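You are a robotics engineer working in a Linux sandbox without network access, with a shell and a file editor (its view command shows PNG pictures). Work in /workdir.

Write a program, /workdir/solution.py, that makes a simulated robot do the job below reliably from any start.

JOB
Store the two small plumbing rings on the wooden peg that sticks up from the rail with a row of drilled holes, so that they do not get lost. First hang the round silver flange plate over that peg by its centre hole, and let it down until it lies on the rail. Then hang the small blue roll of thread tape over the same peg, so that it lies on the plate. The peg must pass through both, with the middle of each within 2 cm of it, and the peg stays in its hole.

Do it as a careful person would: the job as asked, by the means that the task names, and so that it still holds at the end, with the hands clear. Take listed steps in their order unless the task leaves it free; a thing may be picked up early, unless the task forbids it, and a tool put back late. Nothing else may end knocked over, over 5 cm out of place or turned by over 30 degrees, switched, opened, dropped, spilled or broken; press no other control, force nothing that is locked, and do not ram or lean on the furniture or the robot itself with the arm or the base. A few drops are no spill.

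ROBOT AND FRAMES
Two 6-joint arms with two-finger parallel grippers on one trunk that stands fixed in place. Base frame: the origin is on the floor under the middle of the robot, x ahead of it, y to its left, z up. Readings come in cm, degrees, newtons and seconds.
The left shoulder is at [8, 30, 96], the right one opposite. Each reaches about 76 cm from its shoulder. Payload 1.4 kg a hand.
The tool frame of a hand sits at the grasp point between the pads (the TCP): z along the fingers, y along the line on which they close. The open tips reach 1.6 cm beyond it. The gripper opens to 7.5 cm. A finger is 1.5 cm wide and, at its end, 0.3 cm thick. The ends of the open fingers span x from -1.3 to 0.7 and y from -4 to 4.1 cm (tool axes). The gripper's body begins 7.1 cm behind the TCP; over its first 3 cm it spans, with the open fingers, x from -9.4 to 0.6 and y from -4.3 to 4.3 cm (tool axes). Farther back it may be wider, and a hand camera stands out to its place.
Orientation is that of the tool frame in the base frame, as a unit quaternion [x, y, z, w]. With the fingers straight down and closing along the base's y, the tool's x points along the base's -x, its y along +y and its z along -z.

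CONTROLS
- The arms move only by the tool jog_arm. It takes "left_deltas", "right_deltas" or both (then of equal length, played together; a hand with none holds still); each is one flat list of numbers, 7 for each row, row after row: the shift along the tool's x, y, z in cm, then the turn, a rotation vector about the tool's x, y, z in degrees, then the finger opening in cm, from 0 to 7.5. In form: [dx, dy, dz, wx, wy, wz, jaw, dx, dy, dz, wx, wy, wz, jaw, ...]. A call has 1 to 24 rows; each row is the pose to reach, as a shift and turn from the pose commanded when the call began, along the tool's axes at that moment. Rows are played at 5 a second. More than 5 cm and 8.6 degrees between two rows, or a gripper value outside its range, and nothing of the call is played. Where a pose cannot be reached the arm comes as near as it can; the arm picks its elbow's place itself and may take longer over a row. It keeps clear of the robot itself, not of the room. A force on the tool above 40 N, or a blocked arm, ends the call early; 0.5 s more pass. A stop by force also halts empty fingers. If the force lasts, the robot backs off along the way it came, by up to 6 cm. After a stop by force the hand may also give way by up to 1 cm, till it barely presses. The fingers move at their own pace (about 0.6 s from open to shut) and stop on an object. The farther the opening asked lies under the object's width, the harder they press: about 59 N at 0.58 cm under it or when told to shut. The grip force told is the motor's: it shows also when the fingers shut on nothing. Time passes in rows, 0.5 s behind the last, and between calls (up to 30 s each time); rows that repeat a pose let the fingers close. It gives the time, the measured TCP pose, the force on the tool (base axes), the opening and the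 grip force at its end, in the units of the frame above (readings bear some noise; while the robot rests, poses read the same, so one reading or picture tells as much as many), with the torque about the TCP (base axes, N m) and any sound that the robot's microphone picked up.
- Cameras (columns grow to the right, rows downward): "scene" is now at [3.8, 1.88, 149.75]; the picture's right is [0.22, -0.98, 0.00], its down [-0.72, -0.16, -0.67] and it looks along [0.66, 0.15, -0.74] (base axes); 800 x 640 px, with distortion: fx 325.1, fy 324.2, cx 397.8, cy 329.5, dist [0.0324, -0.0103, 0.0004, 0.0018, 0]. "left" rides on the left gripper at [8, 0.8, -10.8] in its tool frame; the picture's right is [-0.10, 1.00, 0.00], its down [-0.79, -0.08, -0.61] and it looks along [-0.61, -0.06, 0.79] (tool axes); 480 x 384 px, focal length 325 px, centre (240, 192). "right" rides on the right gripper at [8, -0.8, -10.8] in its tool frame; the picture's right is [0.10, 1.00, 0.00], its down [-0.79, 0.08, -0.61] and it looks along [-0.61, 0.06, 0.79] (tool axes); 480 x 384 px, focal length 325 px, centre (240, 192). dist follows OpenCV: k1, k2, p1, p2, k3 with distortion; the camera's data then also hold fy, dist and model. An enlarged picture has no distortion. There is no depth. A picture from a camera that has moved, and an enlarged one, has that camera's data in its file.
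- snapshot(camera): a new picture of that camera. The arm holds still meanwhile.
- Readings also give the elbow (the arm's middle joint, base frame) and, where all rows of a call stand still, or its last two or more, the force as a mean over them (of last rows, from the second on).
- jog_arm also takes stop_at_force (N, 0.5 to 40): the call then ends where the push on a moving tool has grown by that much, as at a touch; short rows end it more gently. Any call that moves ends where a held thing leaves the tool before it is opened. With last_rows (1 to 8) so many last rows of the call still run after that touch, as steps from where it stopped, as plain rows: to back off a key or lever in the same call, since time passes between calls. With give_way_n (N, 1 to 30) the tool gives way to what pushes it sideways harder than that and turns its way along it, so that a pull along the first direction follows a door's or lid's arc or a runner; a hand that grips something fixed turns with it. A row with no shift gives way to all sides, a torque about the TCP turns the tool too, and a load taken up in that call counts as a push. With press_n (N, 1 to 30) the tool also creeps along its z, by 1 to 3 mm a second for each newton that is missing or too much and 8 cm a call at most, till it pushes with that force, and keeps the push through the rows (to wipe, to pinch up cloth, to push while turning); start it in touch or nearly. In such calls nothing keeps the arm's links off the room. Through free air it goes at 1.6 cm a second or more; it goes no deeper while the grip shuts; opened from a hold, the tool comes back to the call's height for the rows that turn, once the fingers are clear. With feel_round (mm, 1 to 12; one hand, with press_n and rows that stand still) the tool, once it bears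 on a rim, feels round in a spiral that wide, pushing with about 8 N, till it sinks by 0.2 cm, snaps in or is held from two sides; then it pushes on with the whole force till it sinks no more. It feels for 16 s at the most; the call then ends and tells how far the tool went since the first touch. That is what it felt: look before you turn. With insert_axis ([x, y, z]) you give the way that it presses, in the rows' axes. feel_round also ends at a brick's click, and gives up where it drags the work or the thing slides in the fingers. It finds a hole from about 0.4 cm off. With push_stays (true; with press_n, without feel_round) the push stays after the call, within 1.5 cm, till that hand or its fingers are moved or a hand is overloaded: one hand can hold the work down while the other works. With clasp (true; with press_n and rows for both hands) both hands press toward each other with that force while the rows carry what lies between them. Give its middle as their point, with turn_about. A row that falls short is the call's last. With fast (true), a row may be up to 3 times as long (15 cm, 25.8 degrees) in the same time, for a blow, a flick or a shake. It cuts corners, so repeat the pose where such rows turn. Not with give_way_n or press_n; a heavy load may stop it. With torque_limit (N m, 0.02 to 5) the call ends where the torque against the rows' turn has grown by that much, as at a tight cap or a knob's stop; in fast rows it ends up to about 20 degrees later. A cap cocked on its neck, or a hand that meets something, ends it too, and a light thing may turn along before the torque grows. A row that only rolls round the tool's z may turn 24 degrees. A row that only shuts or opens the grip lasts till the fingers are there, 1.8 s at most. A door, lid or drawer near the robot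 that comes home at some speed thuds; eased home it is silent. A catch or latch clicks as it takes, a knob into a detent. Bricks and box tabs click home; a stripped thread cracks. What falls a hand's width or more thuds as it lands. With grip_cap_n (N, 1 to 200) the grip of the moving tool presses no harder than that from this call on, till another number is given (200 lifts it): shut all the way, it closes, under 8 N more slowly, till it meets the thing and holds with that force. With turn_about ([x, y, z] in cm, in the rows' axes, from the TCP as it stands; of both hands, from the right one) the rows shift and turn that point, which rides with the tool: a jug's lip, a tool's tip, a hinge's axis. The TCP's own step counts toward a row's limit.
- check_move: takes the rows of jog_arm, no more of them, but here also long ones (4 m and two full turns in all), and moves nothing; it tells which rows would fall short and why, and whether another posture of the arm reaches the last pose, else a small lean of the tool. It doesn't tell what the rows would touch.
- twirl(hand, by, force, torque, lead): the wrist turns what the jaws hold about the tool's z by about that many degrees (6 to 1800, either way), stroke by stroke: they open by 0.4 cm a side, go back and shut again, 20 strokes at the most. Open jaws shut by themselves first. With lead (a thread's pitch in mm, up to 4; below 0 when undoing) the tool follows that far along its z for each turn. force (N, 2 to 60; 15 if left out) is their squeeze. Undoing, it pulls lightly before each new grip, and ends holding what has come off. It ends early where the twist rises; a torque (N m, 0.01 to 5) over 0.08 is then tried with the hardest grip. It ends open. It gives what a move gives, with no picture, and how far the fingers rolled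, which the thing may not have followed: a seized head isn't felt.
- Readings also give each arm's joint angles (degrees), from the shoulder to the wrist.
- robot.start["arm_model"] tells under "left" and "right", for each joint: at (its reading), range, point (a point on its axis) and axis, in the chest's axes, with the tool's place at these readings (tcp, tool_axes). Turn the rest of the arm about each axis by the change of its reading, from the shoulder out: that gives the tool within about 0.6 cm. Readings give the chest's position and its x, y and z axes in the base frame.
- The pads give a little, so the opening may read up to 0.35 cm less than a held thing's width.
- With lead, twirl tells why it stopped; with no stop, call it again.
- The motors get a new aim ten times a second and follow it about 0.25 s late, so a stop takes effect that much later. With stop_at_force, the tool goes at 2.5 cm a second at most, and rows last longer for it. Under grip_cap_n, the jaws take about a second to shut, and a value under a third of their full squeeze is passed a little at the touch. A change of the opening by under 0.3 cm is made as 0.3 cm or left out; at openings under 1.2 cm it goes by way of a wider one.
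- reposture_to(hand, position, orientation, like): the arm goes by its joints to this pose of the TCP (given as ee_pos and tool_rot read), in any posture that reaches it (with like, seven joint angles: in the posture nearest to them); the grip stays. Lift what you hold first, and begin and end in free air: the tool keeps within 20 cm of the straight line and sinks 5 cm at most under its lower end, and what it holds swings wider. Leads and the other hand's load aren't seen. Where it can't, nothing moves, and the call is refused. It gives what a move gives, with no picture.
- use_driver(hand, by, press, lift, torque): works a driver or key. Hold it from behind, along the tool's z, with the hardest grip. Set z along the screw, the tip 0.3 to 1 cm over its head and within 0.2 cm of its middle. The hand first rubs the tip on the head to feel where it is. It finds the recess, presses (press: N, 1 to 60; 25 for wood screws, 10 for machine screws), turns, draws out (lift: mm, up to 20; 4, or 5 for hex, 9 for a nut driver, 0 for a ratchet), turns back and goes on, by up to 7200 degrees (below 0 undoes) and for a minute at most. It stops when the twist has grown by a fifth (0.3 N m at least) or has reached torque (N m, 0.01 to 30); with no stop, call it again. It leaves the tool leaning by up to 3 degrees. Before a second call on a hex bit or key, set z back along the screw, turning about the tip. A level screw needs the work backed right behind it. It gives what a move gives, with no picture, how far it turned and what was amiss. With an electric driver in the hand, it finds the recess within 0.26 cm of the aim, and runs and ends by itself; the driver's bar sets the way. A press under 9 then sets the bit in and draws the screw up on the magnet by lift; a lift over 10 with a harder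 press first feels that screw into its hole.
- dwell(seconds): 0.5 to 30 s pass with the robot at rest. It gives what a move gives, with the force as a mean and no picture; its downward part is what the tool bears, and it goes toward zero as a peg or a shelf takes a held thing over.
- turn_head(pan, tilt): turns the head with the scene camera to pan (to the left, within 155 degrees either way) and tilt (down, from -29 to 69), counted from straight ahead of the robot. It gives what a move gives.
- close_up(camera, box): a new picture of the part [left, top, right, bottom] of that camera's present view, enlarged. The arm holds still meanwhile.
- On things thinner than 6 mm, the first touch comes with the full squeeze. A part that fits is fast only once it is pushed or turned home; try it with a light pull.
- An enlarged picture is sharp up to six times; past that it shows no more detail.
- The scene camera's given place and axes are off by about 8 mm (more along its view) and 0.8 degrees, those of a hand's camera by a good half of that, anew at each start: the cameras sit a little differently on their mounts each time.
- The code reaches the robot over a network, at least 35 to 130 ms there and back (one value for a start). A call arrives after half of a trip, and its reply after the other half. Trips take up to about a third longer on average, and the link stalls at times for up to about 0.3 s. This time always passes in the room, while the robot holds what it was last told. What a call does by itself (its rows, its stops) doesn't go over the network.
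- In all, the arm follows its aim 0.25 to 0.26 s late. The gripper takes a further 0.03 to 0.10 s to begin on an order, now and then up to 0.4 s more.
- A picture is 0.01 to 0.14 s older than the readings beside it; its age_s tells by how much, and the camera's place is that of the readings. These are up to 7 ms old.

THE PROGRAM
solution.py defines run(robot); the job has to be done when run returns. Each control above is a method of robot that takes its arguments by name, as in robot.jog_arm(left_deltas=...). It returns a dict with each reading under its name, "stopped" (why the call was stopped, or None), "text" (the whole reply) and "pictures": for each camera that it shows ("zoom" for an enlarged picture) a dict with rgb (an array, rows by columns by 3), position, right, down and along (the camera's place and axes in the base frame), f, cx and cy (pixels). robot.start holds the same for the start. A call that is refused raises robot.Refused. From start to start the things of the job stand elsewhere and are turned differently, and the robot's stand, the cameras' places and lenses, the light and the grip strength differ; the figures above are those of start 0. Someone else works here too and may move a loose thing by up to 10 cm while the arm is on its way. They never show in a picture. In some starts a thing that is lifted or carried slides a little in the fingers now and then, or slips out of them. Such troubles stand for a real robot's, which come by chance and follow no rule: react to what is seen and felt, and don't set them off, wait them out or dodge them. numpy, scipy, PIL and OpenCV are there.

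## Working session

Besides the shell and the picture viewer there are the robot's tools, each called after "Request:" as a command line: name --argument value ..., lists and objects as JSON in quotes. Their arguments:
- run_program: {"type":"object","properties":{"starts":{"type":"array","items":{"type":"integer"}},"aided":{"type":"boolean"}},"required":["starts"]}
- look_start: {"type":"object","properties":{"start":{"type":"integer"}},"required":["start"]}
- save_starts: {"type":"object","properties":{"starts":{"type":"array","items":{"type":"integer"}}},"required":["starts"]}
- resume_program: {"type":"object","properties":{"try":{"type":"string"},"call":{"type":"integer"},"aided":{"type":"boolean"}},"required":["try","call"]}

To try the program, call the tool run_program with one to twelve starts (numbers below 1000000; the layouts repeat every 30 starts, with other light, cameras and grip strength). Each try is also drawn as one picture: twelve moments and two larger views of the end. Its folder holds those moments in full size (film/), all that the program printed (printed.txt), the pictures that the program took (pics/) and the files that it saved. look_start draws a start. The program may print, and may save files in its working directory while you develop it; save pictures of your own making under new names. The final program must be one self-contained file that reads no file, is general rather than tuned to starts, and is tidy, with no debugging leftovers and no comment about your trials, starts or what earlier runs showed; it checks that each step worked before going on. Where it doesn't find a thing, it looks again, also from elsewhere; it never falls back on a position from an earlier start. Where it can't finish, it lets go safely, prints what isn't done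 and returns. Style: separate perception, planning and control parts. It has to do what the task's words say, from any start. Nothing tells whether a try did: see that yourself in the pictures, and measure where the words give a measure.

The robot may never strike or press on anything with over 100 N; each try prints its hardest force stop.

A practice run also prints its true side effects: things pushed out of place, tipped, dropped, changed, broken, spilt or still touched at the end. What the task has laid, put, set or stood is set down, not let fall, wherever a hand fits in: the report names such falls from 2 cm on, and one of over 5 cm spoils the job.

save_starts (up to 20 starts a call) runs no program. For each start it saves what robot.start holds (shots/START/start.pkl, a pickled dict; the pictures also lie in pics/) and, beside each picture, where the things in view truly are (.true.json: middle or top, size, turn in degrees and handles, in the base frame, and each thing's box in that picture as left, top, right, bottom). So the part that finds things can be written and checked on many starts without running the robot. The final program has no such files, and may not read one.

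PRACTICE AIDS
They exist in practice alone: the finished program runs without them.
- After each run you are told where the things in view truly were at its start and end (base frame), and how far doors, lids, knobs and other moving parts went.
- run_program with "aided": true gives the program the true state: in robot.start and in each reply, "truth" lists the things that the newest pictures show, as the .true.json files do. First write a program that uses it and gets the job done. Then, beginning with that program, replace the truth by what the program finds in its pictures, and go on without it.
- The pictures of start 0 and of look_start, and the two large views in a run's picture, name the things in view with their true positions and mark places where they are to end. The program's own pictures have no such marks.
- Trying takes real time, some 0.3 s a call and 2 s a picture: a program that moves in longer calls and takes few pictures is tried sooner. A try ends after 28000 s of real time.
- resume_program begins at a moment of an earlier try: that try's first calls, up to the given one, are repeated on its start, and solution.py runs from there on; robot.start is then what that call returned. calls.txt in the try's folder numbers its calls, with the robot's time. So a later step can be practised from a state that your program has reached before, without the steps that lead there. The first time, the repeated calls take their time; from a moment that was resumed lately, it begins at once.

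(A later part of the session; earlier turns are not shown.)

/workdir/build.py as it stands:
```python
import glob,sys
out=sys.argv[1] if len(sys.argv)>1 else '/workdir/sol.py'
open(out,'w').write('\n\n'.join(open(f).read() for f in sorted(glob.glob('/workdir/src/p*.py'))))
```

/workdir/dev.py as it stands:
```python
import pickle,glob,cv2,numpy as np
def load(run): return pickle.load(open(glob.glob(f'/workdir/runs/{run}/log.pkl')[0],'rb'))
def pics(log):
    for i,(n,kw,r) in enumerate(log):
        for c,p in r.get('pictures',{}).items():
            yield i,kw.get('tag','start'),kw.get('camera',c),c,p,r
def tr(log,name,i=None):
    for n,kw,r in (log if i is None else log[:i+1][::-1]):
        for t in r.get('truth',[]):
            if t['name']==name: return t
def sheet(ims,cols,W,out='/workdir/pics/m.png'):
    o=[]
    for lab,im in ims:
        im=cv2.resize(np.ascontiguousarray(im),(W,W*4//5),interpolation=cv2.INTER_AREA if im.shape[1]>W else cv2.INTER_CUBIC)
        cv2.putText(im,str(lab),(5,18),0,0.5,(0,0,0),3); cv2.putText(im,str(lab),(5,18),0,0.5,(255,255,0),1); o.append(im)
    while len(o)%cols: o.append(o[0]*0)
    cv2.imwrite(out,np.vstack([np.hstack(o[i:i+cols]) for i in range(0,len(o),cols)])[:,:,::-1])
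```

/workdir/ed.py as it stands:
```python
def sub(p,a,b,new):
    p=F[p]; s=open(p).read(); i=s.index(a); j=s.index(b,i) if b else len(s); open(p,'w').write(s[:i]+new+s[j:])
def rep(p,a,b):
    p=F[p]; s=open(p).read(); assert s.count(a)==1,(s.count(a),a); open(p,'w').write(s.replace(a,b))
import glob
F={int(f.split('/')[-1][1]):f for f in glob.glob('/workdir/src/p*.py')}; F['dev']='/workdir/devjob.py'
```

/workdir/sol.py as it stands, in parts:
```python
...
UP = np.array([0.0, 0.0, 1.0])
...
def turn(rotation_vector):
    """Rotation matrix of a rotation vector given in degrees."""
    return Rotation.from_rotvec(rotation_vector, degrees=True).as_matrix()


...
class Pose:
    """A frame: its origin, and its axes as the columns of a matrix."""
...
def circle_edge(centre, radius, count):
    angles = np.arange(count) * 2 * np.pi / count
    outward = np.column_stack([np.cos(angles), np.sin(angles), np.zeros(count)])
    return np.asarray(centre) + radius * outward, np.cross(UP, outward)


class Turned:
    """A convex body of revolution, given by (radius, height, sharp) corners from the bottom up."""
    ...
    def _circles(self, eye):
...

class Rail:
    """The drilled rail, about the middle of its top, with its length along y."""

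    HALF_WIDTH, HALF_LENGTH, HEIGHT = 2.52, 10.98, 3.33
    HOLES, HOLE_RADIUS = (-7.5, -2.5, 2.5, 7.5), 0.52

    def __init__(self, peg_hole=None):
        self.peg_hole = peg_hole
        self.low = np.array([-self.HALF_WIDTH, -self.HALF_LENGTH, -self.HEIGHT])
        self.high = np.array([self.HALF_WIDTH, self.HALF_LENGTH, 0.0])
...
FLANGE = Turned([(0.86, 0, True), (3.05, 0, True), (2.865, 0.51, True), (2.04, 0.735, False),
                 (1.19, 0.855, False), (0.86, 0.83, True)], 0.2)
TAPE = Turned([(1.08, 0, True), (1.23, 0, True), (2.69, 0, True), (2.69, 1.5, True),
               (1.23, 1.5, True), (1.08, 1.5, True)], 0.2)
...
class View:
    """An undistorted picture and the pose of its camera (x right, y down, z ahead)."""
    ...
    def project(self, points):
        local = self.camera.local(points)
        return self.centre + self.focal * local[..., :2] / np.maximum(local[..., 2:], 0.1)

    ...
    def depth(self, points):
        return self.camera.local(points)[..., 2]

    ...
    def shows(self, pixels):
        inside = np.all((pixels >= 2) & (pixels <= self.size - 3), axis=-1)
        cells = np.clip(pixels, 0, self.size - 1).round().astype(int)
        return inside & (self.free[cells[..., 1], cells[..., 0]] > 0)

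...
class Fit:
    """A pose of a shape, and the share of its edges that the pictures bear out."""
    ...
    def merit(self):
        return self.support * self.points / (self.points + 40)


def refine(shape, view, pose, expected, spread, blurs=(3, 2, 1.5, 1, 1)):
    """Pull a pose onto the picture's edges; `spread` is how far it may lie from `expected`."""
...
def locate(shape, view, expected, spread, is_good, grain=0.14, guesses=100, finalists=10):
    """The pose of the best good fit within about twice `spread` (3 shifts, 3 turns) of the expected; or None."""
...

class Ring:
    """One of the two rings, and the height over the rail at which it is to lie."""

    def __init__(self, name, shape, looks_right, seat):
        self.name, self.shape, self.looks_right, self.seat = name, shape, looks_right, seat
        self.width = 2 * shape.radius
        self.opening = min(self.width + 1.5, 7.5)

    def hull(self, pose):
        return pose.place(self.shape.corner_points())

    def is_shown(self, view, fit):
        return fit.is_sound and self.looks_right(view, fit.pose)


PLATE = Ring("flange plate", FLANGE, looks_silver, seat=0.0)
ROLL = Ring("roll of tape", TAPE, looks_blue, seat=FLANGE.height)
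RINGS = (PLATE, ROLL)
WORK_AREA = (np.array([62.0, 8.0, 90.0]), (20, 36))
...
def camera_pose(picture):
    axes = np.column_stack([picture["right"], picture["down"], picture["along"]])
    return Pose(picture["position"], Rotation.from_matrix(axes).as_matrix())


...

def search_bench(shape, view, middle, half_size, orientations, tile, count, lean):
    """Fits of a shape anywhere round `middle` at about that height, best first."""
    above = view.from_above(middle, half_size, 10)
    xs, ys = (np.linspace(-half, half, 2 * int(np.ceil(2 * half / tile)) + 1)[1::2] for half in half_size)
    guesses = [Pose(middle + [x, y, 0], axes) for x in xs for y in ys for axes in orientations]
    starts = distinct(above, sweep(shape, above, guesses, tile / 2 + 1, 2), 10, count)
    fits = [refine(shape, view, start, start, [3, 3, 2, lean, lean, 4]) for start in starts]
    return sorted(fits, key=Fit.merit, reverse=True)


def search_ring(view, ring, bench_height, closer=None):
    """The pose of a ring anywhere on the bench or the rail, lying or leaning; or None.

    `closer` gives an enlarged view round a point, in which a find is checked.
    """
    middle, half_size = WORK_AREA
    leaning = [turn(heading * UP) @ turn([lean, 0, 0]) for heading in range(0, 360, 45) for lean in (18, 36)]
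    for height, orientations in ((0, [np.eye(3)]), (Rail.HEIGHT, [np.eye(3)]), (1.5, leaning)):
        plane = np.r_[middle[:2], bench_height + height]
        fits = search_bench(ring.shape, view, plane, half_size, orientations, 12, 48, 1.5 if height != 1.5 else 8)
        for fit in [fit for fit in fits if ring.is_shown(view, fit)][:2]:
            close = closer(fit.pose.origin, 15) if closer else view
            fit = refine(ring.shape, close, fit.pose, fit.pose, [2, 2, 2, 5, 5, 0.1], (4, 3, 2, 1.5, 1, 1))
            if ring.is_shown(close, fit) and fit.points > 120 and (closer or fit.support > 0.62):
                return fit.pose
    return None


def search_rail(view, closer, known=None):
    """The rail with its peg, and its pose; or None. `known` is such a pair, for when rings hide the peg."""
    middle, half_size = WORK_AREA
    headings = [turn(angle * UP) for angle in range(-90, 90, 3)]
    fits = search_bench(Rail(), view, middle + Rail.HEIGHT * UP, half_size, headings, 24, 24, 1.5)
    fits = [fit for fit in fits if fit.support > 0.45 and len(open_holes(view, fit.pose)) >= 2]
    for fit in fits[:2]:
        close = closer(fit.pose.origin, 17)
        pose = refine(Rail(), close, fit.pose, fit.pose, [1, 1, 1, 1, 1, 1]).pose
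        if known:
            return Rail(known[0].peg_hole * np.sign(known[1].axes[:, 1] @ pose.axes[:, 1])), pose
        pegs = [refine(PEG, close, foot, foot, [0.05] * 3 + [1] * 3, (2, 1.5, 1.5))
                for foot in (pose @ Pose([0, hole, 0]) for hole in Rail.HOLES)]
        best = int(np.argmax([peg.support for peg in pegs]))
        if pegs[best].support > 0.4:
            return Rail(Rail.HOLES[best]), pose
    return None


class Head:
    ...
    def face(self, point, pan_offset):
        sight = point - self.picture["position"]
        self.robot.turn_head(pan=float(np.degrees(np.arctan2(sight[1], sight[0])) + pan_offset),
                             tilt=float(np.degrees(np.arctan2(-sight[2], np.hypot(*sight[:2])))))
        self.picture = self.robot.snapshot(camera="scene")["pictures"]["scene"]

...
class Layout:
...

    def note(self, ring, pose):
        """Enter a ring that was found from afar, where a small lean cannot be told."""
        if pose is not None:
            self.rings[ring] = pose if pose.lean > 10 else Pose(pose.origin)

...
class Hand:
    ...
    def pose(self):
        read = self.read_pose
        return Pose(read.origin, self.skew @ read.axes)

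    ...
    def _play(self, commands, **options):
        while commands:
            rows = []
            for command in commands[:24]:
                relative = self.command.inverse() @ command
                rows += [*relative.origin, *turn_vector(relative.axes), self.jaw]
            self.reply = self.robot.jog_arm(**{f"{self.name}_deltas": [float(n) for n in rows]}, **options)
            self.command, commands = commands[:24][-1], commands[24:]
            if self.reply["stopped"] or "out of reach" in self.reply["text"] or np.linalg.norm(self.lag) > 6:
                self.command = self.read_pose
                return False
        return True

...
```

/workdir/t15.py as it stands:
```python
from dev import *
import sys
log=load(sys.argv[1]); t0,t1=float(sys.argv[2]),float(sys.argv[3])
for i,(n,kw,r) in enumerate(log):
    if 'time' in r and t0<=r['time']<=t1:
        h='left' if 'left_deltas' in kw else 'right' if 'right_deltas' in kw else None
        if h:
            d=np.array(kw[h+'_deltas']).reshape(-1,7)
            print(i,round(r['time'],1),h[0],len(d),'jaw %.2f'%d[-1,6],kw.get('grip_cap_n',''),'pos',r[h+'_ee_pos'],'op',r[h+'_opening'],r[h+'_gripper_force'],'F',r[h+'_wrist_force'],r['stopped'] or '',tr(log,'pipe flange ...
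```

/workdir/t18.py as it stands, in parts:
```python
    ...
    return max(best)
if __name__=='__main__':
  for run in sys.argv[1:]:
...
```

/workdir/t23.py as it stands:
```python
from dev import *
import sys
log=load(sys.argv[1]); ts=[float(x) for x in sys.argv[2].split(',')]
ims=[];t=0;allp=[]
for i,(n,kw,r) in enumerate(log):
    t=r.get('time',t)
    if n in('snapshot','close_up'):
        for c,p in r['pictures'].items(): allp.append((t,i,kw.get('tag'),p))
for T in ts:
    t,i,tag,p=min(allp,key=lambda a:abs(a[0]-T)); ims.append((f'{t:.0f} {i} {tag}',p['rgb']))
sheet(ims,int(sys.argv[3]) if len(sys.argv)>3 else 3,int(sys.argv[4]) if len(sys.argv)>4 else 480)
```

```bash
cd /workdir; ls runs | tail -18; for r in 036_start60 036_start62 034_start60; do echo == $r; grep -v "  pull\|  pinch\|  both\|   inset" runs/$r/dbg.txt | cut -c1-200; done; cat devrun.py | head -60
```

```text
031_start48
032_start39
033_start39
034_start60
034_start61
034_start69
034_start75
035_start60
036_start60
036_start62
036_start63
036_start75
037_start62
038_start62
039_start62
040_start63
041_start62
042_start60
== 036_start60
survey [(array([54.8,  4.8, 90.8]), 0, 7.2), (array([64.5,  5.6, 90.6]), 0, 17.0)] [55.0, 5.0, 90.5] [64.5, 5.8, 90.7]
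 down flan 1 [1.5  0.02 3.15] l t18 tr[35.  1.] op3.04 0.0N el46
SETBACK the flange plate is not where it was l t18 tr[35.  1.] op3.04 0.0N el46 [52.3, 12.9, 90.5] [64.5, 5.8, 90.7]
survey [(array([52.1, 12.6, 90.7]), 0, 4.7), (array([64.6,  5.6, 90.6]), 0, 17.1)] [52.3, 12.9, 90.5] [64.5, 5.8, 90.7]
 down flan 3 [ 3.83 -0.01  1.39] l t45 tr[36.  1.] op3.0 0.1N el74
 press [ 4.08 -0.04  0.16] [2.0, -2.8, 5.2]
pinched [-1.53 -0.   -1.38] l t82 tr[42.  0.] op5.92 17.7N el99 [52.6, 13.3, 94.0]1 [64.5, 5.8, 90.7]
SETBACK the flange plate is not between the fingers l t86 tr[42.  1.] op4.48 0.1N el84 [58.8, 23.1, 90.5]180 [64.5, 5.8, 90.7]
survey [(array([58.6, 22.8, 90.4]), 0, 11.3), (array([64.6,  5.5, 90.5]), 0, 17.0)] [58.8, 23.1, 90.5]180 [64.5, 5.8, 90.7]
 down flan 5 [-0.27 -0.03  0.84] l t117 tr[35. -0.] op0.0 0.1N el81
 press [-0.21 -0.04  0.29] [5.7, -0.1, 2.9]
SETBACK the flange plate is not where it was l t124 tr[35.  0.] op0.0 0.0N el107 [58.4, 23.2, 90.5]180 [64.5, 5.8, 90.7]
survey [(array([57.6, 22.6, 91.1]), 0, 10.2), (array([64.7,  5.6, 90.4]), 0, 17.1)] [58.4, 23.2, 90.5]180 [64.5, 5.8, 90.7]
 down flan 7 [-0.13  0.09  0.88] l t164 tr[36.  0.] op0.0 0.1N el81
 press [-0.68  0.12  1.08] [1.6, -0.9, 3.6]
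SETBACK the flange plate is not where it was l t171 tr[41.  0.] op0.0 0.1N el106 [58.3, 23.2, 90.5]180 [64.5, 5.8, 90.7]
survey [(array([58.5, 23. , 90. ]), 0, 11.1), (array([64.5,  5.6, 90.6]), 0, 17.0)] [58.3, 23.2, 90.5]180 [64.5, 5.8, 90.7]
 down flan 4 [-0.   -0.    1.29] l t205 tr[36. -0.] op0.0 0.1N el81
 press [-0.   -0.01  0.29] [4.6, -1.2, 2.0]
SETBACK the flange plate is not where it was l t212 tr[35.  0.] op0.0 0.1N el106 [58.4, 23.1, 90.5]180 [64.5, 5.8, 90.7]
survey [(array([58. , 22.8, 90.7]), 0, 10.5), (array([64.7,  5.6, 90.4]), 0, 17.1)] [58.4, 23.1, 90.5]180 [64.5, 5.8, 90.7]
 down flan 5 [-0.27 -0.14  1.17] l t246 tr[36. -0.] op0.0 0.1N el81
 press [-1.13 -0.18  0.81] [4.9, -1.9, 3.3]
SETBACK the flange plate is not where it was l t253 tr[37.  0.] op0.0 0.0N el108 [58.2, 23.1, 90.5]180 [64.5, 5.8, 90.7]
END l t261 tr[24.  0.] op7.52 0.0N el93 [58.2, 23.1, 90.5]180 [64.5, 5.8, 90.7]
== 036_start62
survey [(array([59.9,  4.8, 90.2]), 0, 7.2), (array([57.8, 20.8, 90.3]), 0, 5.2)] [60.0, 5.0, 90.5] [57.7, 20.9, 90.7]
 down flan 3 [ 3.84 -0.16  1.87] l t24 tr[45.  0.] op3.1 0.0N el39
 press [ 3.97 -0.1   0.2 ] [4.4, -3.7, 6.6]
SETBACK the flange plate is not between the fingers l t65 tr[41.  1.] op4.99 20.7N el68 [58.7, 6.2, 92.5]44 [57.7, 20.9, 90.7]
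survey [(array([58. ,  6.1, 90.3]), 0, 5.4), (array([57.8, 20.8, 90.3]), 0, 5.1)] [58.1, 6.2, 90.5] [57.7, 20.9, 90.7]
 down flan 3 [ 3.63 -0.09  1.65] l t93 tr[40.  0.] op3.09 0.1N el36
 press [ 3.63 -0.03  0.22] [4.4, -3.5, 6.1]
pinched [-1.42 -0.06 -1.06] l t134 tr[42.  0.] op5.87 19.8N el70 [57.9, 6.6, 93.7]22 [57.7, 20.9, 90.7]
inspect 1 [70.3, 23.6, 93.8] [57.7, 20.9, 90.7]
 down roll 6 [-0.05 -0.14  0.39] l t175 tr[50.  0.] op6.76 0.1N el102
inspect 2 [70.3, 23.6, 93.8] [69.9, 23.7, 95.0]1
END l t205 tr[25.  0.] op6.84 0.2N el93 [70.3, 23.6, 93.8] [69.9, 23.7, 95.0]1
== 034_start60
survey [(array([54.8,  4.8, 90.8]), 0, 7.2), (array([64.5,  5.6, 90.5]), 0, 17.0)] [55.0, 5.0, 90.5] [64.5, 5.8, 90.7]
 down flan 3 [ 3.69 -0.03  1.09] l t26 tr[36.  0.] op3.04 0.1N el44
 press [3.74 0.01 0.15] [4.5, -3.0, 5.2]
SETBACK the flange plate is not between the fingers l t64 tr[42.  1.] op4.64 0.1N el96 [24.6, 6.6, 4.3]31 [64.5, 5.8, 90.7]
survey [(array([64.6,  5.6, 90.5]), 0, 17.1)] - [64.5, 5.8, 90.7]
 down flan 0 [-24.67 -36.4   10.3 ] r t121 tr[24. -0.] op7.52 0.0N el91
SETBACK there is no way to the flange plate r t121 tr[24. -0.] op7.52 0.0N el91 - [64.5, 5.8, 90.7]
SETBACK the rail is not where it was l t147 tr[16. -1.] op7.52 0.1N el60 - [64.5, 5.8, 90.7]
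SETBACK the rail is not where it was l t173 tr[16. -1.] op7.52 0.0N el60 - [64.5, 5.8, 90.7]
SETBACK the rail with the peg is not to be seen l t176 tr[16. -1.] op7.52 0.1N el60 - [64.5, 5.8, 90.7]
SETBACK the rail is not where it was l t210 tr[16. -1.] op7.52 0.0N el60 - [64.5, 5.8, 90.7]
END l t215 tr[17. -1.] op7.52 0.1N el60 - [64.5, 5.8, 90.7]
import sys,time; sys.path.insert(0,'/workdir')
from lib import Rec,truth
import sol
from sol import *
del run
np.set_printoptions(linewidth=250,suppress=True,precision=2)
out=open('dbg.txt','w',1)
def P(*a): print(*a,file=out)
TN={'flange plate':'pipe flange','roll of tape':'thread tape'}
def tr(robot,name):
    for n,kw,r in robot.log[::-1]:
        if 'truth' in r:
            t=truth(r,name)
            return (t['centre'],t['tilt']) if t else None
def rel(H,p):
    a=ahead(H.pose.axes); d=H.pose.place(TIP)-p; return np.array([d@a,d@np.cross(UP,a),d[2]])
def tilt_roll(H):
    R=H.pose.axes; return np.degrees([np.arccos(-R[2,2]),np.arcsin(R[2,1])])
```

```bash
cd /workdir; python t15.py 036_start60 70 88; python t15.py 036_start62 56 70;  python t15.py 036_start62 125 160
```

```text
47 70.3 l 10 jaw 7.50  pos [44.89, 12.66, 93.17] op 7.48 0.1 F [-0.1, -0.3, 1.6]  [48.4, 13.0, 90.5]
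49 73.0 l 9 jaw 7.50  pos [45.01, 12.77, 90.9] op 7.48 0.0 F [0.5, -0.7, 1.0]  [48.4, 13.0, 90.5]
51 75.3 l 7 jaw 7.50  pos [46.59, 13.14, 90.35] op 7.44 0.1 F [-5.7, 2.0, 1.7]  [48.4, 13.0, 90.5]
53 76.8 l 3 jaw 6.50 200 pos [46.59, 13.19, 90.31] op 6.44 0.0 F [-5.9, 1.7, 0.1]  [48.4, 13.1, 90.5]
54 78.4 l 3 jaw 4.50 20 pos [46.6, 13.21, 90.33] op 5.92 16.9 F [-3.6, 1.6, -0.2]  [48.4, 13.3, 90.5]
55 82.2 l 16 jaw 4.50  pos [50.75, 13.27, 93.86] op 5.92 17.7 F [-4.2, 0.8, -0.5]  [52.6, 13.3, 94.0]
57 86.3 l 14 jaw 4.50  pos [56.34, 24.66, 98.54] op 4.48 0.1 F [1.6, -0.6, 1.1] stopped in row 13 (left hand): the held thing left the tool; the commanded pose is now the measured one [58.8, 23.1, 90.5]
58 87.7 l 3 jaw 7.50 200 pos [56.34, 24.64, 98.52] op 7.48 0.0 F [1.4, 0.6, 0.4]  [58.8, 23.1, 90.5]
41 56.0 l 8 jaw 7.50  pos [49.91, 6.23, 90.46] op 7.5 0.0 F [-2.0, 1.2, 0.3]  [53.4, 6.2, 90.5]
43 58.2 l 7 jaw 7.50  pos [51.57, 6.25, 90.26] op 7.48 0.2 F [-6.5, 3.0, 1.2]  [53.4, 6.2, 90.5]
45 59.8 l 3 jaw 6.50 200 pos [51.58, 6.17, 90.24] op 6.5 0.0 F [-6.1, 1.6, 0.8]  [53.4, 6.2, 90.5]
46 61.4 l 3 jaw 4.50 20 pos [51.6, 6.12, 90.24] op 5.89 19.7 F [-4.9, 2.6, 0.9]  [53.4, 6.1, 90.5]
47 65.4 l 17 jaw 4.50  pos [55.88, 6.08, 94.07] op 4.99 20.7 F [-0.2, -0.2, 0.0] stopped in row 16 (left hand): the held thing left the tool; the commanded pose is now the measured one [58.7, 6.2, 92.5]
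48 66.8 l 3 jaw 7.50 200 pos [55.88, 6.07, 94.06] op 7.48 0.1 F [-0.1, 0.5, -0.3]  [58.1, 6.2, 90.5]
90 127.1 l 7 jaw 7.50  pos [51.61, 6.57, 90.48] op 7.5 0.1 F [-7.6, 3.0, 0.6]  [53.2, 6.5, 90.5]
92 128.7 l 3 jaw 6.50 200 pos [51.63, 6.46, 90.45] op 6.5 0.0 F [-4.0, 0.3, 2.0]  [53.2, 6.5, 90.5]
93 130.1 l 3 jaw 4.50 20 pos [51.62, 6.49, 90.41] op 5.94 19.9 F [-6.3, 1.7, 0.7]  [53.2, 6.4, 90.5]
94 134.2 l 17 jaw 4.50  pos [55.89, 6.6, 94.15] op 5.87 19.8 F [-6.6, 2.9, -1.1]  [57.9, 6.6, 93.7]
96 138.7 l 18 jaw 4.50  pos [61.09, 24.78, 97.32] op 5.87 18.9 F [1.2, -0.9, -0.8]  [63.1, 24.4, 97.1]
98 142.9 l 9 jaw 4.50  pos [67.83, 23.98, 99.28] op 5.87 19.3 F [-7.6, 0.5, -3.0]  [69.9, 23.7, 99.2]
100 145.0 l 5 jaw 4.50  pos [67.85, 23.92, 98.64] op 5.87 19.6 F [-1.7, -0.6, 0.9]  [69.9, 23.7, 98.5]
102 147.2 l 5 jaw 4.50  pos [68.02, 23.95, 97.66] op 5.87 19.7 F [-1.4, -0.5, 1.6]  [70.1, 23.6, 97.5]
104 149.3 l 5 jaw 4.50  pos [68.09, 23.96, 96.12] op 5.87 19.4 F [0.3, -0.3, 1.6]  [70.1, 23.6, 95.9]
106 151.4 l 5 jaw 4.50  pos [68.35, 23.98, 95.13] op 5.87 18.9 F [6.4, -0.8, 3.2]  [70.4, 23.6, 95.0]
108 153.8 l 3 jaw 7.50 200 pos [68.35, 23.92, 95.14] op 7.46 0.1 F [-0.4, 0.0, -0.8]  [70.3, 23.6, 93.8]
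109 156.6 l 11 jaw 7.50  pos [68.05, 24.03, 98.71] op 7.46 0.1 F [-7.7, 0.8, -1.9]  [70.3, 23.6, 93.8]
110 158.4 l 6 jaw 7.50  pos [62.72, 24.46, 99.18] op 7.46 0.0 F [6.7, -0.6, 2.0]  [70.3, 23.6, 93.8]
```

```bash
cd /workdir; cat replay.py; cat t29.py; python t23.py 036_start60 84,100,108,112,150,155 3 480
```

```text
import sys; sys.path.insert(0,'/workdir')
from dev import load
class Done(Exception): pass
class Replay:
    class Refused(Exception): pass
    def __init__(s,run,last):
        s.log=load(run); s.start=s.log[0][2]; s.i=0; s.last=last
    def __getattr__(s,n):
        def g(**kw):
            s.i+=1
            if s.i>s.last: raise Done()
            m,k,r=s.log[s.i]; assert m==n,(s.i,m,n)
            return dict(r,text='')
        return g
from replay import *
import sol, numpy as np
from sol import *
np.set_printoptions(precision=2,suppress=True)
R=Replay(sys.argv[1],int(sys.argv[3])); first=int(sys.argv[2])
old=Ring.is_shown
def shown(s,view,fit):
    ok=old(s,view,fit)
    if R.i>=first and fit.support>0.45: seen.add((R.i,s.name[:4],round(fit.support,2),fit.points,tuple(fit.pose.origin.round(1)),round(fit.pose.lean),round(unit(fit.pose.local(view.camera.origin))[2],2),bool(ok)))
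    return ok
Ring.is_shown=shown; seen=set()
j=Job(R)
try:
    for k in range(6):
        try: j.work(); break
        except Setback as e: print('SB',R.i,e,j.layout.peg); j.let_go()
except Done: pass
for i in sorted({x[0] for x in seen}):
    for x in sorted([x for x in seen if x[0]==i],key=lambda x:-x[2])[:4]: print(*[tuple(map(float,y)) if isinstance(y,tuple) else y for y in x])
```

View /workdir/pics/m.png

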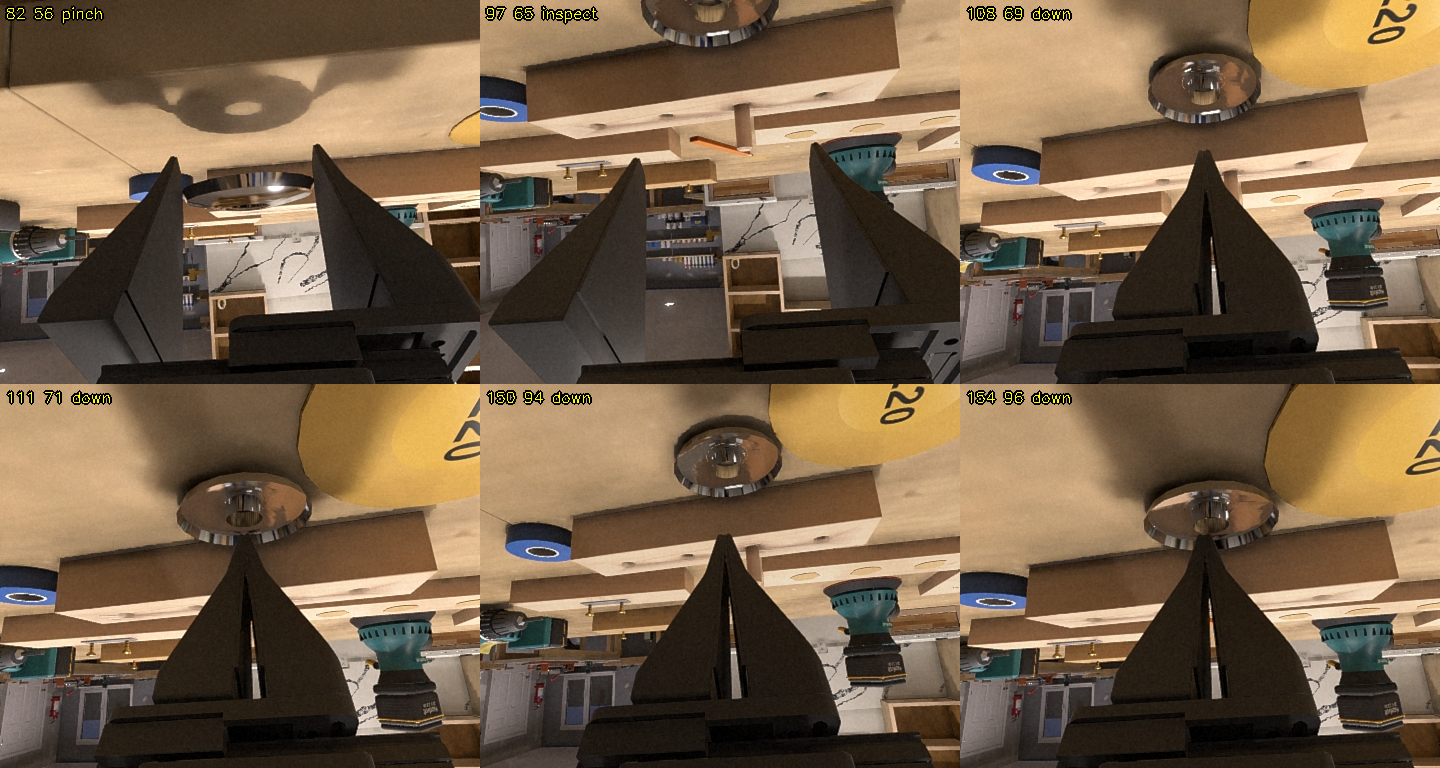

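```bash
cd /workdir; cat > t40.py <<'E'
from dev import *
log=load('036_start60')
ims=[]
for i,box in ((69,(170,35,330,145)),(71,(160,70,330,180)),(94,(170,25,330,135)),(96,(160,70,330,180))):
    p=log[i][2]['pictures']['left']['rgb']; l,t,r,b=box
    ims.append((str(i),cv2.resize(p[t:b,l:r][::-1,::-1],None,fx=4,fy=4,interpolation=cv2.INTER_CUBIC)[:440,:640]))
for i,(n,kw,r) in enumerate(log[:70]):
    if n=='close_up': print(i,kw, r['pictures']['zoom']['rgb'].shape)
sheet(ims,2,600)
E
python t40.py; grep -n "def " dev.py lib.py
```

```text
3 {'camera': 'scene', 'box': [199.38049743041913, 223.81739360568324, 585.2087755474469, 532.4800160993054], 'tag': 'survey'} (640, 800, 3)
4 {'camera': 'scene', 'box': [276.38424268478076, 300.7821335720142, 416.827459974884, 413.13670740409674], 'tag': 'survey'} (640, 800, 3)
5 {'camera': 'scene', 'box': [341.2475689977516, 349.25236732432865, 477.49559911665256, 458.2507914194494], 'tag': 'survey'} (640, 800, 3)
6 {'camera': 'scene', 'box': [347.1664095061623, 322.8552980474029, 471.1725445760737, 422.060206103332], 'tag': 'survey'} (640, 800, 3)
15 {'camera': 'scene', 'box': [199.38049743041913, 223.81739360568324, 585.2087755474469, 532.4800160993054], 'tag': 'survey'} (640, 800, 3)
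16 {'camera': 'scene', 'box': [276.0748985698535, 300.60529263690756, 416.9333746709422, 413.29207351777853], 'tag': 'survey'} (640, 800, 3)
17 {'camera': 'scene', 'box': [302.3826911420321, 355.24832386622404, 441.7770393113895, 466.76380240171], 'tag': 'survey'} (640, 800, 3)
18 {'camera': 'scene', 'box': [347.22907421697863, 322.92375603825167, 471.09633040267084, 422.0175609868054], 'tag': 'survey'} (640, 800, 3)
60 {'camera': 'scene', 'box': [199.38049743041913, 223.81739360568324, 585.2087755474469, 532.4800160993054], 'tag': 'survey'} (640, 800, 3)
61 {'camera': 'scene', 'box': [275.95168894933715, 300.5254202145658, 417.05374492202725, 413.40706499271784], 'tag': 'survey'} (640, 800, 3)
62 {'camera': 'scene', 'box': [266.84314869015117, 332.66020513788703, 398.7664488066429, 438.19884523108044], 'tag': 'survey'} (640, 800, 3)
63 {'camera': 'scene', 'box': [347.1587136593476, 322.84781448718735, 471.1753066469044, 422.06108887723286], 'tag': 'survey'} (640, 800, 3)
dev.py:2:def load(run): return pickle.load(open(glob.glob(f'/workdir/runs/{run}/log.pkl')[0],'rb'))
dev.py:3:def pics(log):
dev.py:7:def tr(log,name,i=None):
dev.py:11:def sheet(ims,cols,W,out='/workdir/pics/m.png'):
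lib.py:5:def tool_rot(az,tilt,roll=0):
lib.py:10:def azim(p): return np.degrees(np.arctan2(p[1]-BASE[1],p[0]-BASE[0]))
lib.py:12:    def __init__(s,start,hand='left'):
lib.py:15:    def fk(s,q):
lib.py:22:    def ik(s,p,R,q0=None):
lib.py:24:        def f(x):
lib.py:32:def px(p,X):
lib.py:36:    def __init__(s,robot,hand='left'):
lib.py:40:    def p(s): return np.array(s.r[s.hand+'_ee_pos'])
lib.py:42:    def R(s): return Rot.from_quat(s.r[s.hand+'_tool_rot']).as_matrix()
lib.py:43:    def cmd(s,p,R=None,jaw=None,step=3.,hold=0,**kw):
lib.py:54:    def show(s):
lib.py:57:    def go(s,p,R=None,**kw):
lib.py:60:def truth(r,n):
lib.py:63:def zoom_at(robot,cam,pic,X,w):
lib.py:70:    def __init__(s,robot):
lib.py:72:    def _strip(s,r):
lib.py:76:    def __getattr__(s,n):
lib.py:78:        def g(**kw):
lib.py:81:    def save(s): pickle.dump(s.log,open('log.pkl','wb'))
```

View /workdir/pics/m.png

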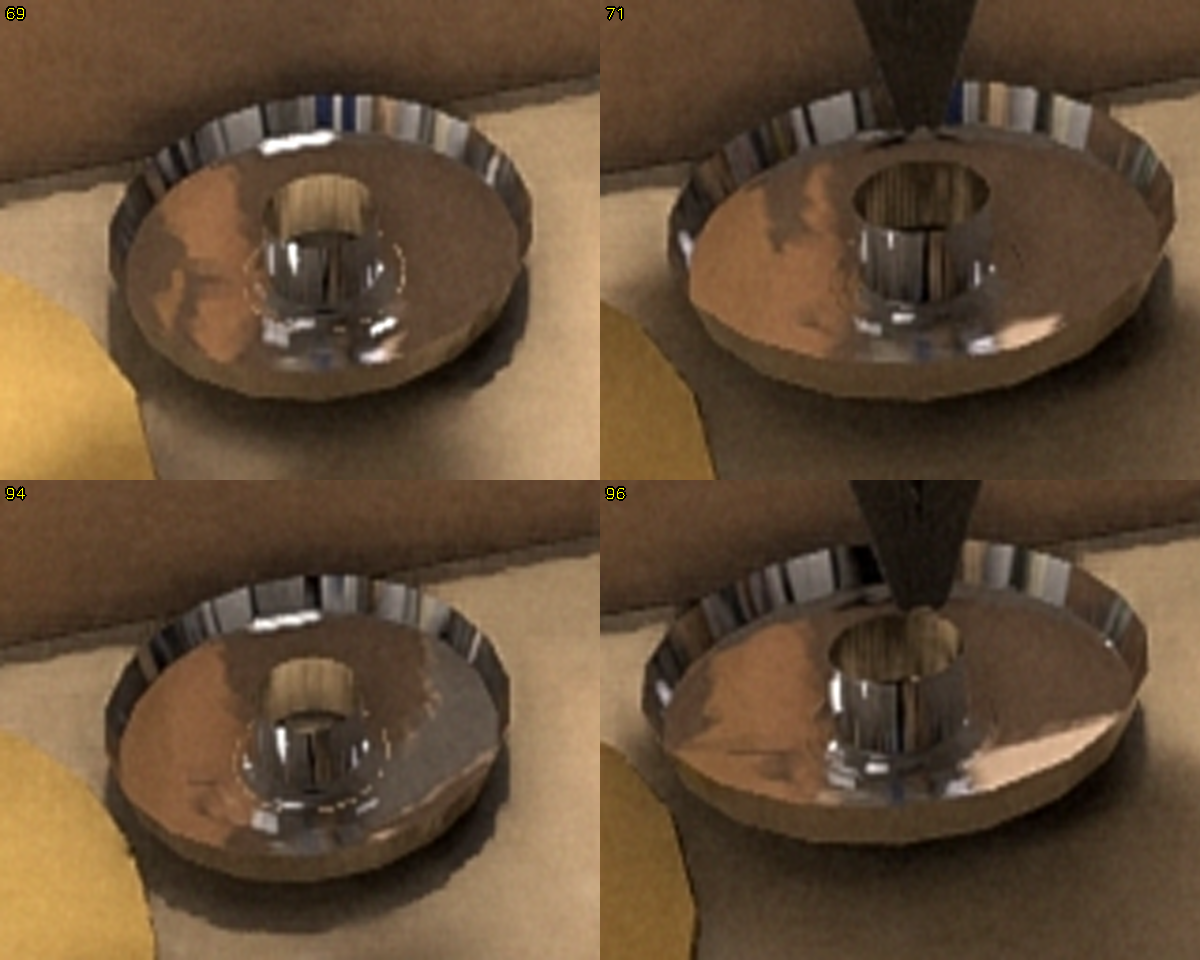

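```bash
cd /workdir; python build.py; cat > t41.py <<'E'
from dev import *
from sol import *
np.set_printoptions(precision=2,suppress=True,linewidth=200)
class Dish(Turned):
    def __init__(s,r1=2.865,z1=0.345,rt=0.86,zt=0.855):
        Turned.__init__(s,[(0.86,0,True),(2.865,0.345,True),(3.05,0.855,True),(0.86,0.855,True)],0.2)
        s.c=[(3.05,0.855),(r1,z1),(rt,zt)]
    def edges(s,eye):
        out=[]
        for r,z in s.c:
            p,t=circle_edge(z*UP,r,max(20,round(2*np.pi*r/0.2))); out.append((p,t,np.ones(len(p),bool)))
        return out
def views(run,flip,maxn=99):
    log=load(run); out=[]
    for i,(n,kw,r) in enumerate(log):
        if n in('snapshot','close_up'):
            t=tr(log,'pipe flange',i)
            if not t or (t['tilt']>170)!=flip or (not flip and t['tilt']>5): continue
            if kw.get('tag') not in('down','survey'): continue
            for c,p in r['pictures'].items():
                v=View(p,camera_pose(p)); P=np.array(t['centre'])-[0,0,.43]; px=v.project(P)
                if c=='zoom' and np.linalg.norm(px-v.size/2)>40: continue
                if v.shows(px) and v.depth(P)>5: out.append((i,c,v,Pose(P)))
    return out[:maxn]
if __name__=='__main__':
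  for run,flip in (('036_start60',True),('036_start60',False),('036_start62',False),('036_start75',False)):
    print(run,flip)
    for i,c,v,P in views(run,flip,12):
        o=[]
        for sh in (FLANGE,Dish()):
            p=locate(sh,v,P,[1.5]*3+[3,3,.1],lambda f:True,guesses=100,finalists=12)
            f=refine(sh,v,p,P,[1.5]*3+[3,3,.1],(1,)); o+=[round(f.support,2),f.points,(p.origin-P.origin).round(1),round(p.lean)]
        print(i,c,*o)
E
python t41.py
```

```text
036_start60 True
69 left 0.6 176 [ 0.1  0.  -0. ] 2 0.74 213 [ 0.1 -0.   0.1] 2
71 left 0.56 175 [ 0.   0.  -0.1] 2 0.76 213 [0.  0.  0.1] 2
73 left 0.57 174 [ 0.3 -0.  -0.1] 3 0.78 213 [0.  0.  0.1] 2
75 left 0.52 173 [-0.1  0.1  0.1] 4 0.67 213 [-0.   0.1  0.1] 2
77 left 0.55 174 [-0.8  0.3  0.8] 2 0.68 213 [0.  0.1 0.1] 2
79 left 0.52 173 [-0.9  0.2  0.8] 2 0.64 213 [-0.   0.1  0.1] 2
94 left 0.69 177 [ 0.  -0.1 -0. ] 3 0.76 213 [ 0.1 -0.1  0.1] 2
96 left 0.55 174 [-0.8  0.3  0.8] 2 0.73 213 [0.  0.2 0.1] 2
98 left 0.56 174 [ 0.1  0.3 -0. ] 3 0.74 213 [0.  0.3 0.1] 2
100 left 0.56 175 [ 0.1  0.2 -0.1] 2 0.74 213 [0.  0.3 0.1] 2
102 left 0.6 175 [0.1 0.2 0. ] 2 0.77 213 [0.1 0.2 0.2] 2
104 left 0.54 174 [-0.8  0.3  0.8] 2 0.73 213 [0.  0.1 0.1] 2
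036_start60 False
5 zoom 0.72 186 [ 0.4 -1.5 -0.7] 1 0.42 213 [ 0.8 -1.5 -1. ] 2
24 left 0.68 110 [-0.1 -0.2  0.1] 2 0.53 151 [ 0.9 -0.3 -1. ] 2
26 left 0.61 174 [ 0.1  0.1 -0. ] 2 0.42 213 [ 2.   0.3 -1.4] 7
28 left 0.59 157 [ 0.  0. -0.] 2 0.36 210 [-0.2 -0.   0.1] 1
30 left 0.62 172 [ 0.   0.1 -0. ] 3 0.39 213 [ 0.1  0.  -0. ] 3
036_start62 False
2 left 0.84 154 [ 1.3  0.4 -0.3] 0 0.53 190 [ 1.3  0.3 -0.7] 1
3 zoom 0.85 185 [-1.3  1.4 -1.3] 1 0.61 213 [ 0.   1.6 -3. ] 4
12 left 0.66 174 [0.8 0.1 0.3] 1 0.44 213 [ 1.9  0.1 -0.4] 3
14 left 0.65 162 [ 1.  -0.   0.1] 1 0.42 213 [ 1.2  0.1 -0.1] 5
16 left 0.66 172 [ 1.  -0.   0.1] 1 0.37 213 [ 1.3 -0.  -0.6] 6
18 left 0.66 182 [0.9 0.  0.2] 1 0.37 213 [-2.4 -1.2  2.5] 6
50 zoom 0.82 186 [-1.3  1.4 -1.2] 1 0.58 213 [ 0.2  1.6 -3.1] 3
59 left 0.64 174 [0.8 0.  0.3] 0 0.47 213 [ 1.7 -0.  -0.6] 1
61 left 0.61 130 [0.9 0.3 0.2] 0 0.41 178 [ 1.1  0.4 -0.2] 3
63 left 0.6 173 [0.8 0.2 0.1] 0 0.36 213 [ 1.   0.1 -0.6] 5
65 left 0.65 172 [0.9 0.2 0.1] 1 0.37 213 [ 1.3  0.1 -0.8] 6
115 left 0.67 186 [-1.8 -2.6  2.5] 0 0.75 213 [ 2.  -2.1  2.4] 2
036_start75 False
5 zoom 0.77 185 [0.5 0.4 0.5] 0 0.51 213 [ 4.   0.3 -3.4] 0
15 right 0.75 177 [-1.1 -0.9 -0.6] 4 0.52 213 [-0.2 -0.5 -1.6] 4
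17 right 0.68 174 [-0.8 -0.9 -0.5] 4 0.48 213 [-0.1 -0.5 -1.3] 4
19 right 0.62 173 [-0.7 -0.8 -0.6] 4 0.27 213 [-1.5  2.6  0.6] 8
21 right 0.31 189 [-0.2  3.9 -0.5] 2 0.33 213 [ 2.2 -1.6  2.4] 6
30 left 0.55 173 [ 0.1 -0.3  0.3] 1 0.39 213 [ 1.1 -0.5 -0.3] 3
32 left 0.58 119 [-0.2 -0.   0.4] 1 0.41 166 [ 0.7 -0.2 -0.4] 1
34 left 0.59 171 [0.1 0.1 0.3] 1 0.35 213 [ 0.4  0.1 -0. ] 5
36 left 0.64 184 [0.1 0.  0.2] 1 0.31 213 [-0.4  0.4 -0.1] 4
103 zoom 0.63 183 [0.4 0.4 0.5] 0 0.39 213 [0.5 0.4 0.6] 0
110 left 0.5 190 [-0.2  3.2  1.6] 2 0.61 213 [-0.3 -0.8 -3.9] 14
112 left 0.55 252 [-0.4  3.2  0.5] 4 0.67 213 [ 0.6 -1.8 -3.9] 10
```

```bash
cd /workdir; cat > t42.py <<'E'
from dev import *
from sol import *
import sys
np.set_printoptions(precision=2,suppress=True,linewidth=200)
def rp(r): return Pose(r['left_ee_pos'],Rotation.from_quat(r['left_tool_rot']).as_matrix())
for run in sys.argv[2:]:
    log=load(run); c=rp(log[0][2]); print(run); last=None; line=[]
    for i,(n,kw,r) in enumerate(log):
        if 'left_deltas' in kw:
            d=np.array(kw['left_deltas']).reshape(-1,7)[-1]; c=c@Pose(d[:3],turn(d[3:6]))
            p=rp(r)
            if kw.get('tag')==sys.argv[1] and d[6]<6: line.append('z%.1f lag%.1f,%.1f F%.0f'%(p.origin[2],(p.origin-c.origin)[0],(p.origin-c.origin)[2],r['left_wrist_force'][2]))
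            elif line: print(' | '.join(line)); line=[]
            if r['stopped']: c=p
E
python t42.py hang 034_start61 034_start69 034_start75 036_start62 036_start63 036_start75
```

```text
034_start61
z98.6 lag-0.0,0.5 F-1 | z97.4 lag-0.0,0.5 F-1 | z94.9 lag-0.2,-1.0 F1
z100.1 lag-0.0,0.4 F-2 | z99.1 lag-0.0,0.5 F-1 | z97.0 lag-0.1,-0.5 F1 | z95.8 lag0.1,-0.6 F2
034_start69
z99.6 lag-0.1,0.6 F-4 | z98.4 lag-0.1,0.5 F-1 | z98.3 lag-0.1,0.4 F-0 | z96.0 lag-0.2,-0.8 F1 | z95.8 lag0.0,-0.3 F2
z101.4 lag-0.2,0.5 F-4 | z100.5 lag-0.2,0.7 F-1 | z98.8 lag-0.1,0.0 F-2 | z97.0 lag0.1,-0.7 F2
034_start75
z99.4 lag0.0,0.5 F-3 | z98.1 lag-0.1,0.3 F1 | z98.3 lag-0.1,0.3 F-1 | z95.7 lag-0.1,-1.3 F2
z100.8 lag0.0,0.5 F-3 | z99.1 lag-0.1,-0.2 F2 | z97.0 lag-0.2,-1.1 F1 | z96.6 lag-0.0,-0.9 F2
036_start62
z99.3 lag-0.0,0.2 F-3 | z98.6 lag-0.1,0.6 F1 | z97.7 lag-0.1,0.7 F2 | z96.1 lag-0.0,0.3 F2 | z95.1 lag0.3,0.4 F3
z100.6 lag0.0,0.4 F-2 | z99.5 lag0.1,0.2 F-0 | z97.8 lag-0.0,-0.5 F1 | z96.3 lag0.0,-0.8 F1
036_start63
z100.2 lag-0.1,0.3 F-3 | z99.3 lag-0.0,0.1 F3 | z97.4 lag-0.0,-0.6 F2 | z96.7 lag0.1,-0.2 F-2 | z96.7 lag0.3,0.3 F-0 | z96.6 lag0.6,0.8 F-3 | z96.6 lag0.6,1.4 F-2 | z96.5 lag0.5,1.9 F2 | z96.5 lag0.3,2.4 F3 | z96.5 lag0.5,3.0 F0 | z96.4 lag0.8,3.5 F5 | z96.4 lag1.1,4.0 F3
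036_start75
z98.9 lag-0.1,0.4 F-2 | z98.0 lag0.0,0.4 F-3 | z97.8 lag0.1,0.2 F-2 | z95.7 lag0.0,-0.8 F1 | z95.6 lag0.2,-0.2 F2 | z95.6 lag0.5,0.3 F2 | z95.6 lag0.7,0.8 F2 | z95.5 lag0.7,1.3 F-0 | z95.5 lag0.6,1.8 F4 | z95.5 lag0.7,2.4 F4 | z95.4 lag1.0,2.9 F2 | z95.4 lag1.2,3.4 F5 | z95.4 lag1.5,3.9 F2
z101.0 lag-0.2,0.7 F-2 | z99.8 lag-0.1,0.7 F-2 | z98.2 lag-0.1,0.2 F2 | z96.5 lag0.1,-0.4 F1
```

```bash
cd /workdir; cp -r src src_ctx6; cat > e1.py <<'E'
from ed import *
# shapes
rep(2,'''class Rail:
''','''class Dish(Turned):
    """The same as a thin shell that is open upward, so that its sharp circles show all round."""

    def edges(self, eye):
        return [(points, tangents, np.full(len(points), sharp))
                for (points, tangents, _), sharp in zip(self._circles(eye), self.sharp)]


class Rail:
''')
rep(2,'''TAPE = Turned(''','''UPTURNED_FLANGE = Dish([(1.19, 0, False), (2.865, 0.345, True), (3.05, 0.855, True), (0.86, 0.855, True)], 0.2)
TAPE = Turned(''')
sub(4,'class Ring:','    def hull','''class Ring:
    """One of the two rings. `seat` is its due height over the rail; `shape` is that of its sides which is up."""

    def __init__(self, name, sides, looks_right, seat):
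        self.name, self.sides, self.looks_right, self.seat = name, sides, looks_right, seat
        self.shape = sides[0]
        self.width = 2 * self.shape.radius
        self.opening = min(self.width + 1.5, 7.5)

''')
rep(4,'"flange plate", FLANGE,','"flange plate", (FLANGE, UPTURNED_FLANGE),')
rep(4,'"roll of tape", TAPE,','"roll of tape", (TAPE,),')
sub(4,'def search_ring','def search_rail','''def search_ring(view, ring, bench_height, closer=None):
    """The shape and the pose of a ring anywhere on the bench or the rail, lying or leaning; or None.

    `closer` gives an enlarged view round a point, in which a find is checked.
    """
    middle, half_size = WORK_AREA
    leaning = [turn(heading * UP) @ turn([lean, 0, 0]) for heading in range(0, 360, 45) for lean in (18, 36)]
    for height, orientations, lean in ((0, [np.eye(3)], 1.5), (Rail.HEIGHT, [np.eye(3)], 1.5), (1.5, leaning, 8)):
        plane = np.r_[middle[:2], bench_height + height]
        fits = [fit for side in ring.sides for fit in search_bench(side, view, plane, half_size, orientations, 12, lean)]
        for rough in sorted((fit for fit in fits if ring.is_shown(view, fit)), key=Fit.merit, reverse=True)[:3]:
            close = closer(rough.pose.origin, 15) if closer else view
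            fits = {side: refine(side, close, rough.pose, rough.pose, [2, 2, 2, 5, 5, 0.1], (4, 3, 2, 1.5, 1, 1))
                    for side in ring.sides}
            side, fit = max(fits.items(), key=lambda item: item[1].merit())
            if ring.is_shown(close, fit) and fit.points > 120 and (closer or fit.support > 0.62):
                return side, fit.pose
    return None


''')
rep(4,'orientations, tile, count, lean):','orientations, tile, lean):')
rep(4,'tile / 2 + 1, 2), 10, count)','tile / 2 + 1, 2), 10, 576 // tile)')
rep(4,'headings, 24, 24, 1.5)','headings, 24, 1.5)')
rep(5,'''    def note(self, ring, pose):
        """Enter a ring that was found from afar, where a small lean cannot be told."""
        if pose is not None:
''','''    def note(self, ring, found):
        """Enter the shape and the pose of a ring that was found from afar, where a small lean cannot be told."""
        if found:
            ring.shape, pose = found
''')
rep(6,''' or "out of reach" in self.reply["text"] or np.linalg.norm(self.lag) > 6:''',''' or "out of reach" in self.reply["text"]:''')
E
python e1.py; python build.py; cat > t43.py <<'E'
from dev import *
from sol import *
import sys,time
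np.set_printoptions(precision=2,suppress=True,linewidth=200)
for run in sys.argv[1:]:
    log=load(run)
    for i,(n,kw,r) in enumerate(log):
        if n=='close_up' and kw['box'][2]-kw['box'][0]>300:
            t=tr(log,'pipe flange',i)
            if not t: continue
            p=r['pictures']['zoom']; v=View(p,camera_pose(p))
            cl=[View(x[2]['pictures']['zoom'],camera_pose(x[2]['pictures']['zoom'])) for x in log[i+1:i+6] if x[0]=='close_up' and x[1]['box'][2]-x[1]['box'][0]<300]
            def closer(pt,w): return min(cl,key=lambda c:np.linalg.norm(c.project(pt)-c.size/2))
            t0=time.time(); f=search_ring(v,PLATE,90.3,closer); dt=time.time()-t0
            s=f and [round(refine(sd,closer(f[1].origin,1),f[1],f[1],[2,2,2,5,5,.1],(4,3,2,1.5,1,1)).merit(),2) for sd in PLATE.sides]
            print(run,i,t['centre'],t['tilt'],f and (PLATE.sides.index(f[0]),f[1].origin,round(f[1].lean)),s,'%.1fs'%dt)
E
python t43.py 036_start60 036_start62 036_start75 036_start63 034_start61 034_start69
```

```text
036_start60 3 [55.0, 5.0, 90.5] 0 (0, array([55.45,  3.49, 89.31]), 1) [np.float64(0.6), np.float64(0.35)] 0.9s
036_start60 15 [52.3, 12.9, 90.5] 0 (0, array([52.77, 11.34, 89.15]), 1) [np.float64(0.61), np.float64(0.39)] 0.9s
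036_start60 60 [58.8, 23.1, 90.5] 180 (1, array([59.23, 21.47, 89.18]), 1) [np.float64(0.48), np.float64(0.67)] 0.9s
036_start60 85 [58.4, 23.2, 90.5] 180 (1, array([58.79, 21.54, 89.18]), 1) [np.float64(0.51), np.float64(0.69)] 0.9s
036_start60 114 [58.3, 23.2, 90.5] 180 (1, array([58.67, 21.51, 89.21]), 1) [np.float64(0.49), np.float64(0.7)] 0.9s
036_start60 137 [58.4, 23.1, 90.5] 180 (1, array([58.77, 21.5 , 89.21]), 1) [np.float64(0.49), np.float64(0.7)] 0.9s
036_start62 3 [60.0, 5.0, 90.5] 0 (0, array([58.35,  6.37, 89.13]), 2) [np.float64(0.64), np.float64(0.43)] 0.9s
036_start62 50 [58.1, 6.2, 90.5] 0 (0, array([56.5 ,  7.6 , 89.15]), 1) [np.float64(0.63), np.float64(0.45)] 0.9s
036_start75 3 [60.0, -5.0, 90.5] 0 (0, array([60.53, -4.6 , 90.59]), 1) [np.float64(0.63), np.float64(0.4)] 0.9s
036_start75 101 [70.1, 13.4, 93.9] 0 (0, array([70.61, 13.82, 93.92]), 1) [np.float64(0.52), np.float64(0.32)] 0.9s
036_start63 3 [60.0, 0.0, 90.5] 0 (0, array([59.35,  0.23, 91.19]), 0) [np.float64(0.63), np.float64(0.37)] 0.9s
036_start63 95 [70.3, 18.4, 93.8] 0 (0, array([70.  , 18.65, 94.27]), 1) [np.float64(0.52), np.float64(0.38)] 0.9s
036_start63 107 [70.3, 18.4, 93.8] 0 (0, array([69.98, 18.64, 94.29]), 1) [np.float64(0.53), np.float64(0.38)] 0.9s
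036_start63 117 [70.3, 18.4, 93.8] 0 (0, array([69.99, 18.64, 94.28]), 1) [np.float64(0.52), np.float64(0.38)] 0.9s
036_start63 127 [70.3, 18.4, 93.8] 0 (0, array([69.96, 18.63, 94.31]), 1) [np.float64(0.52), np.float64(0.37)] 0.9s
036_start63 137 [70.3, 18.4, 93.8] 0 (0, array([69.98, 18.64, 94.29]), 1) [np.float64(0.53), np.float64(0.38)] 0.9s
034_start61 3 [60.0, 5.0, 90.5] 0 (0, array([60.26,  4.42, 89.87]), 0) [np.float64(0.64), np.float64(0.4)] 1.0s
034_start69 3 [55.0, -5.0, 90.5] 0 (0, array([54.62, -4.92, 90.14]), 0) [np.float64(0.58), np.float64(0.37)] 0.9s
```

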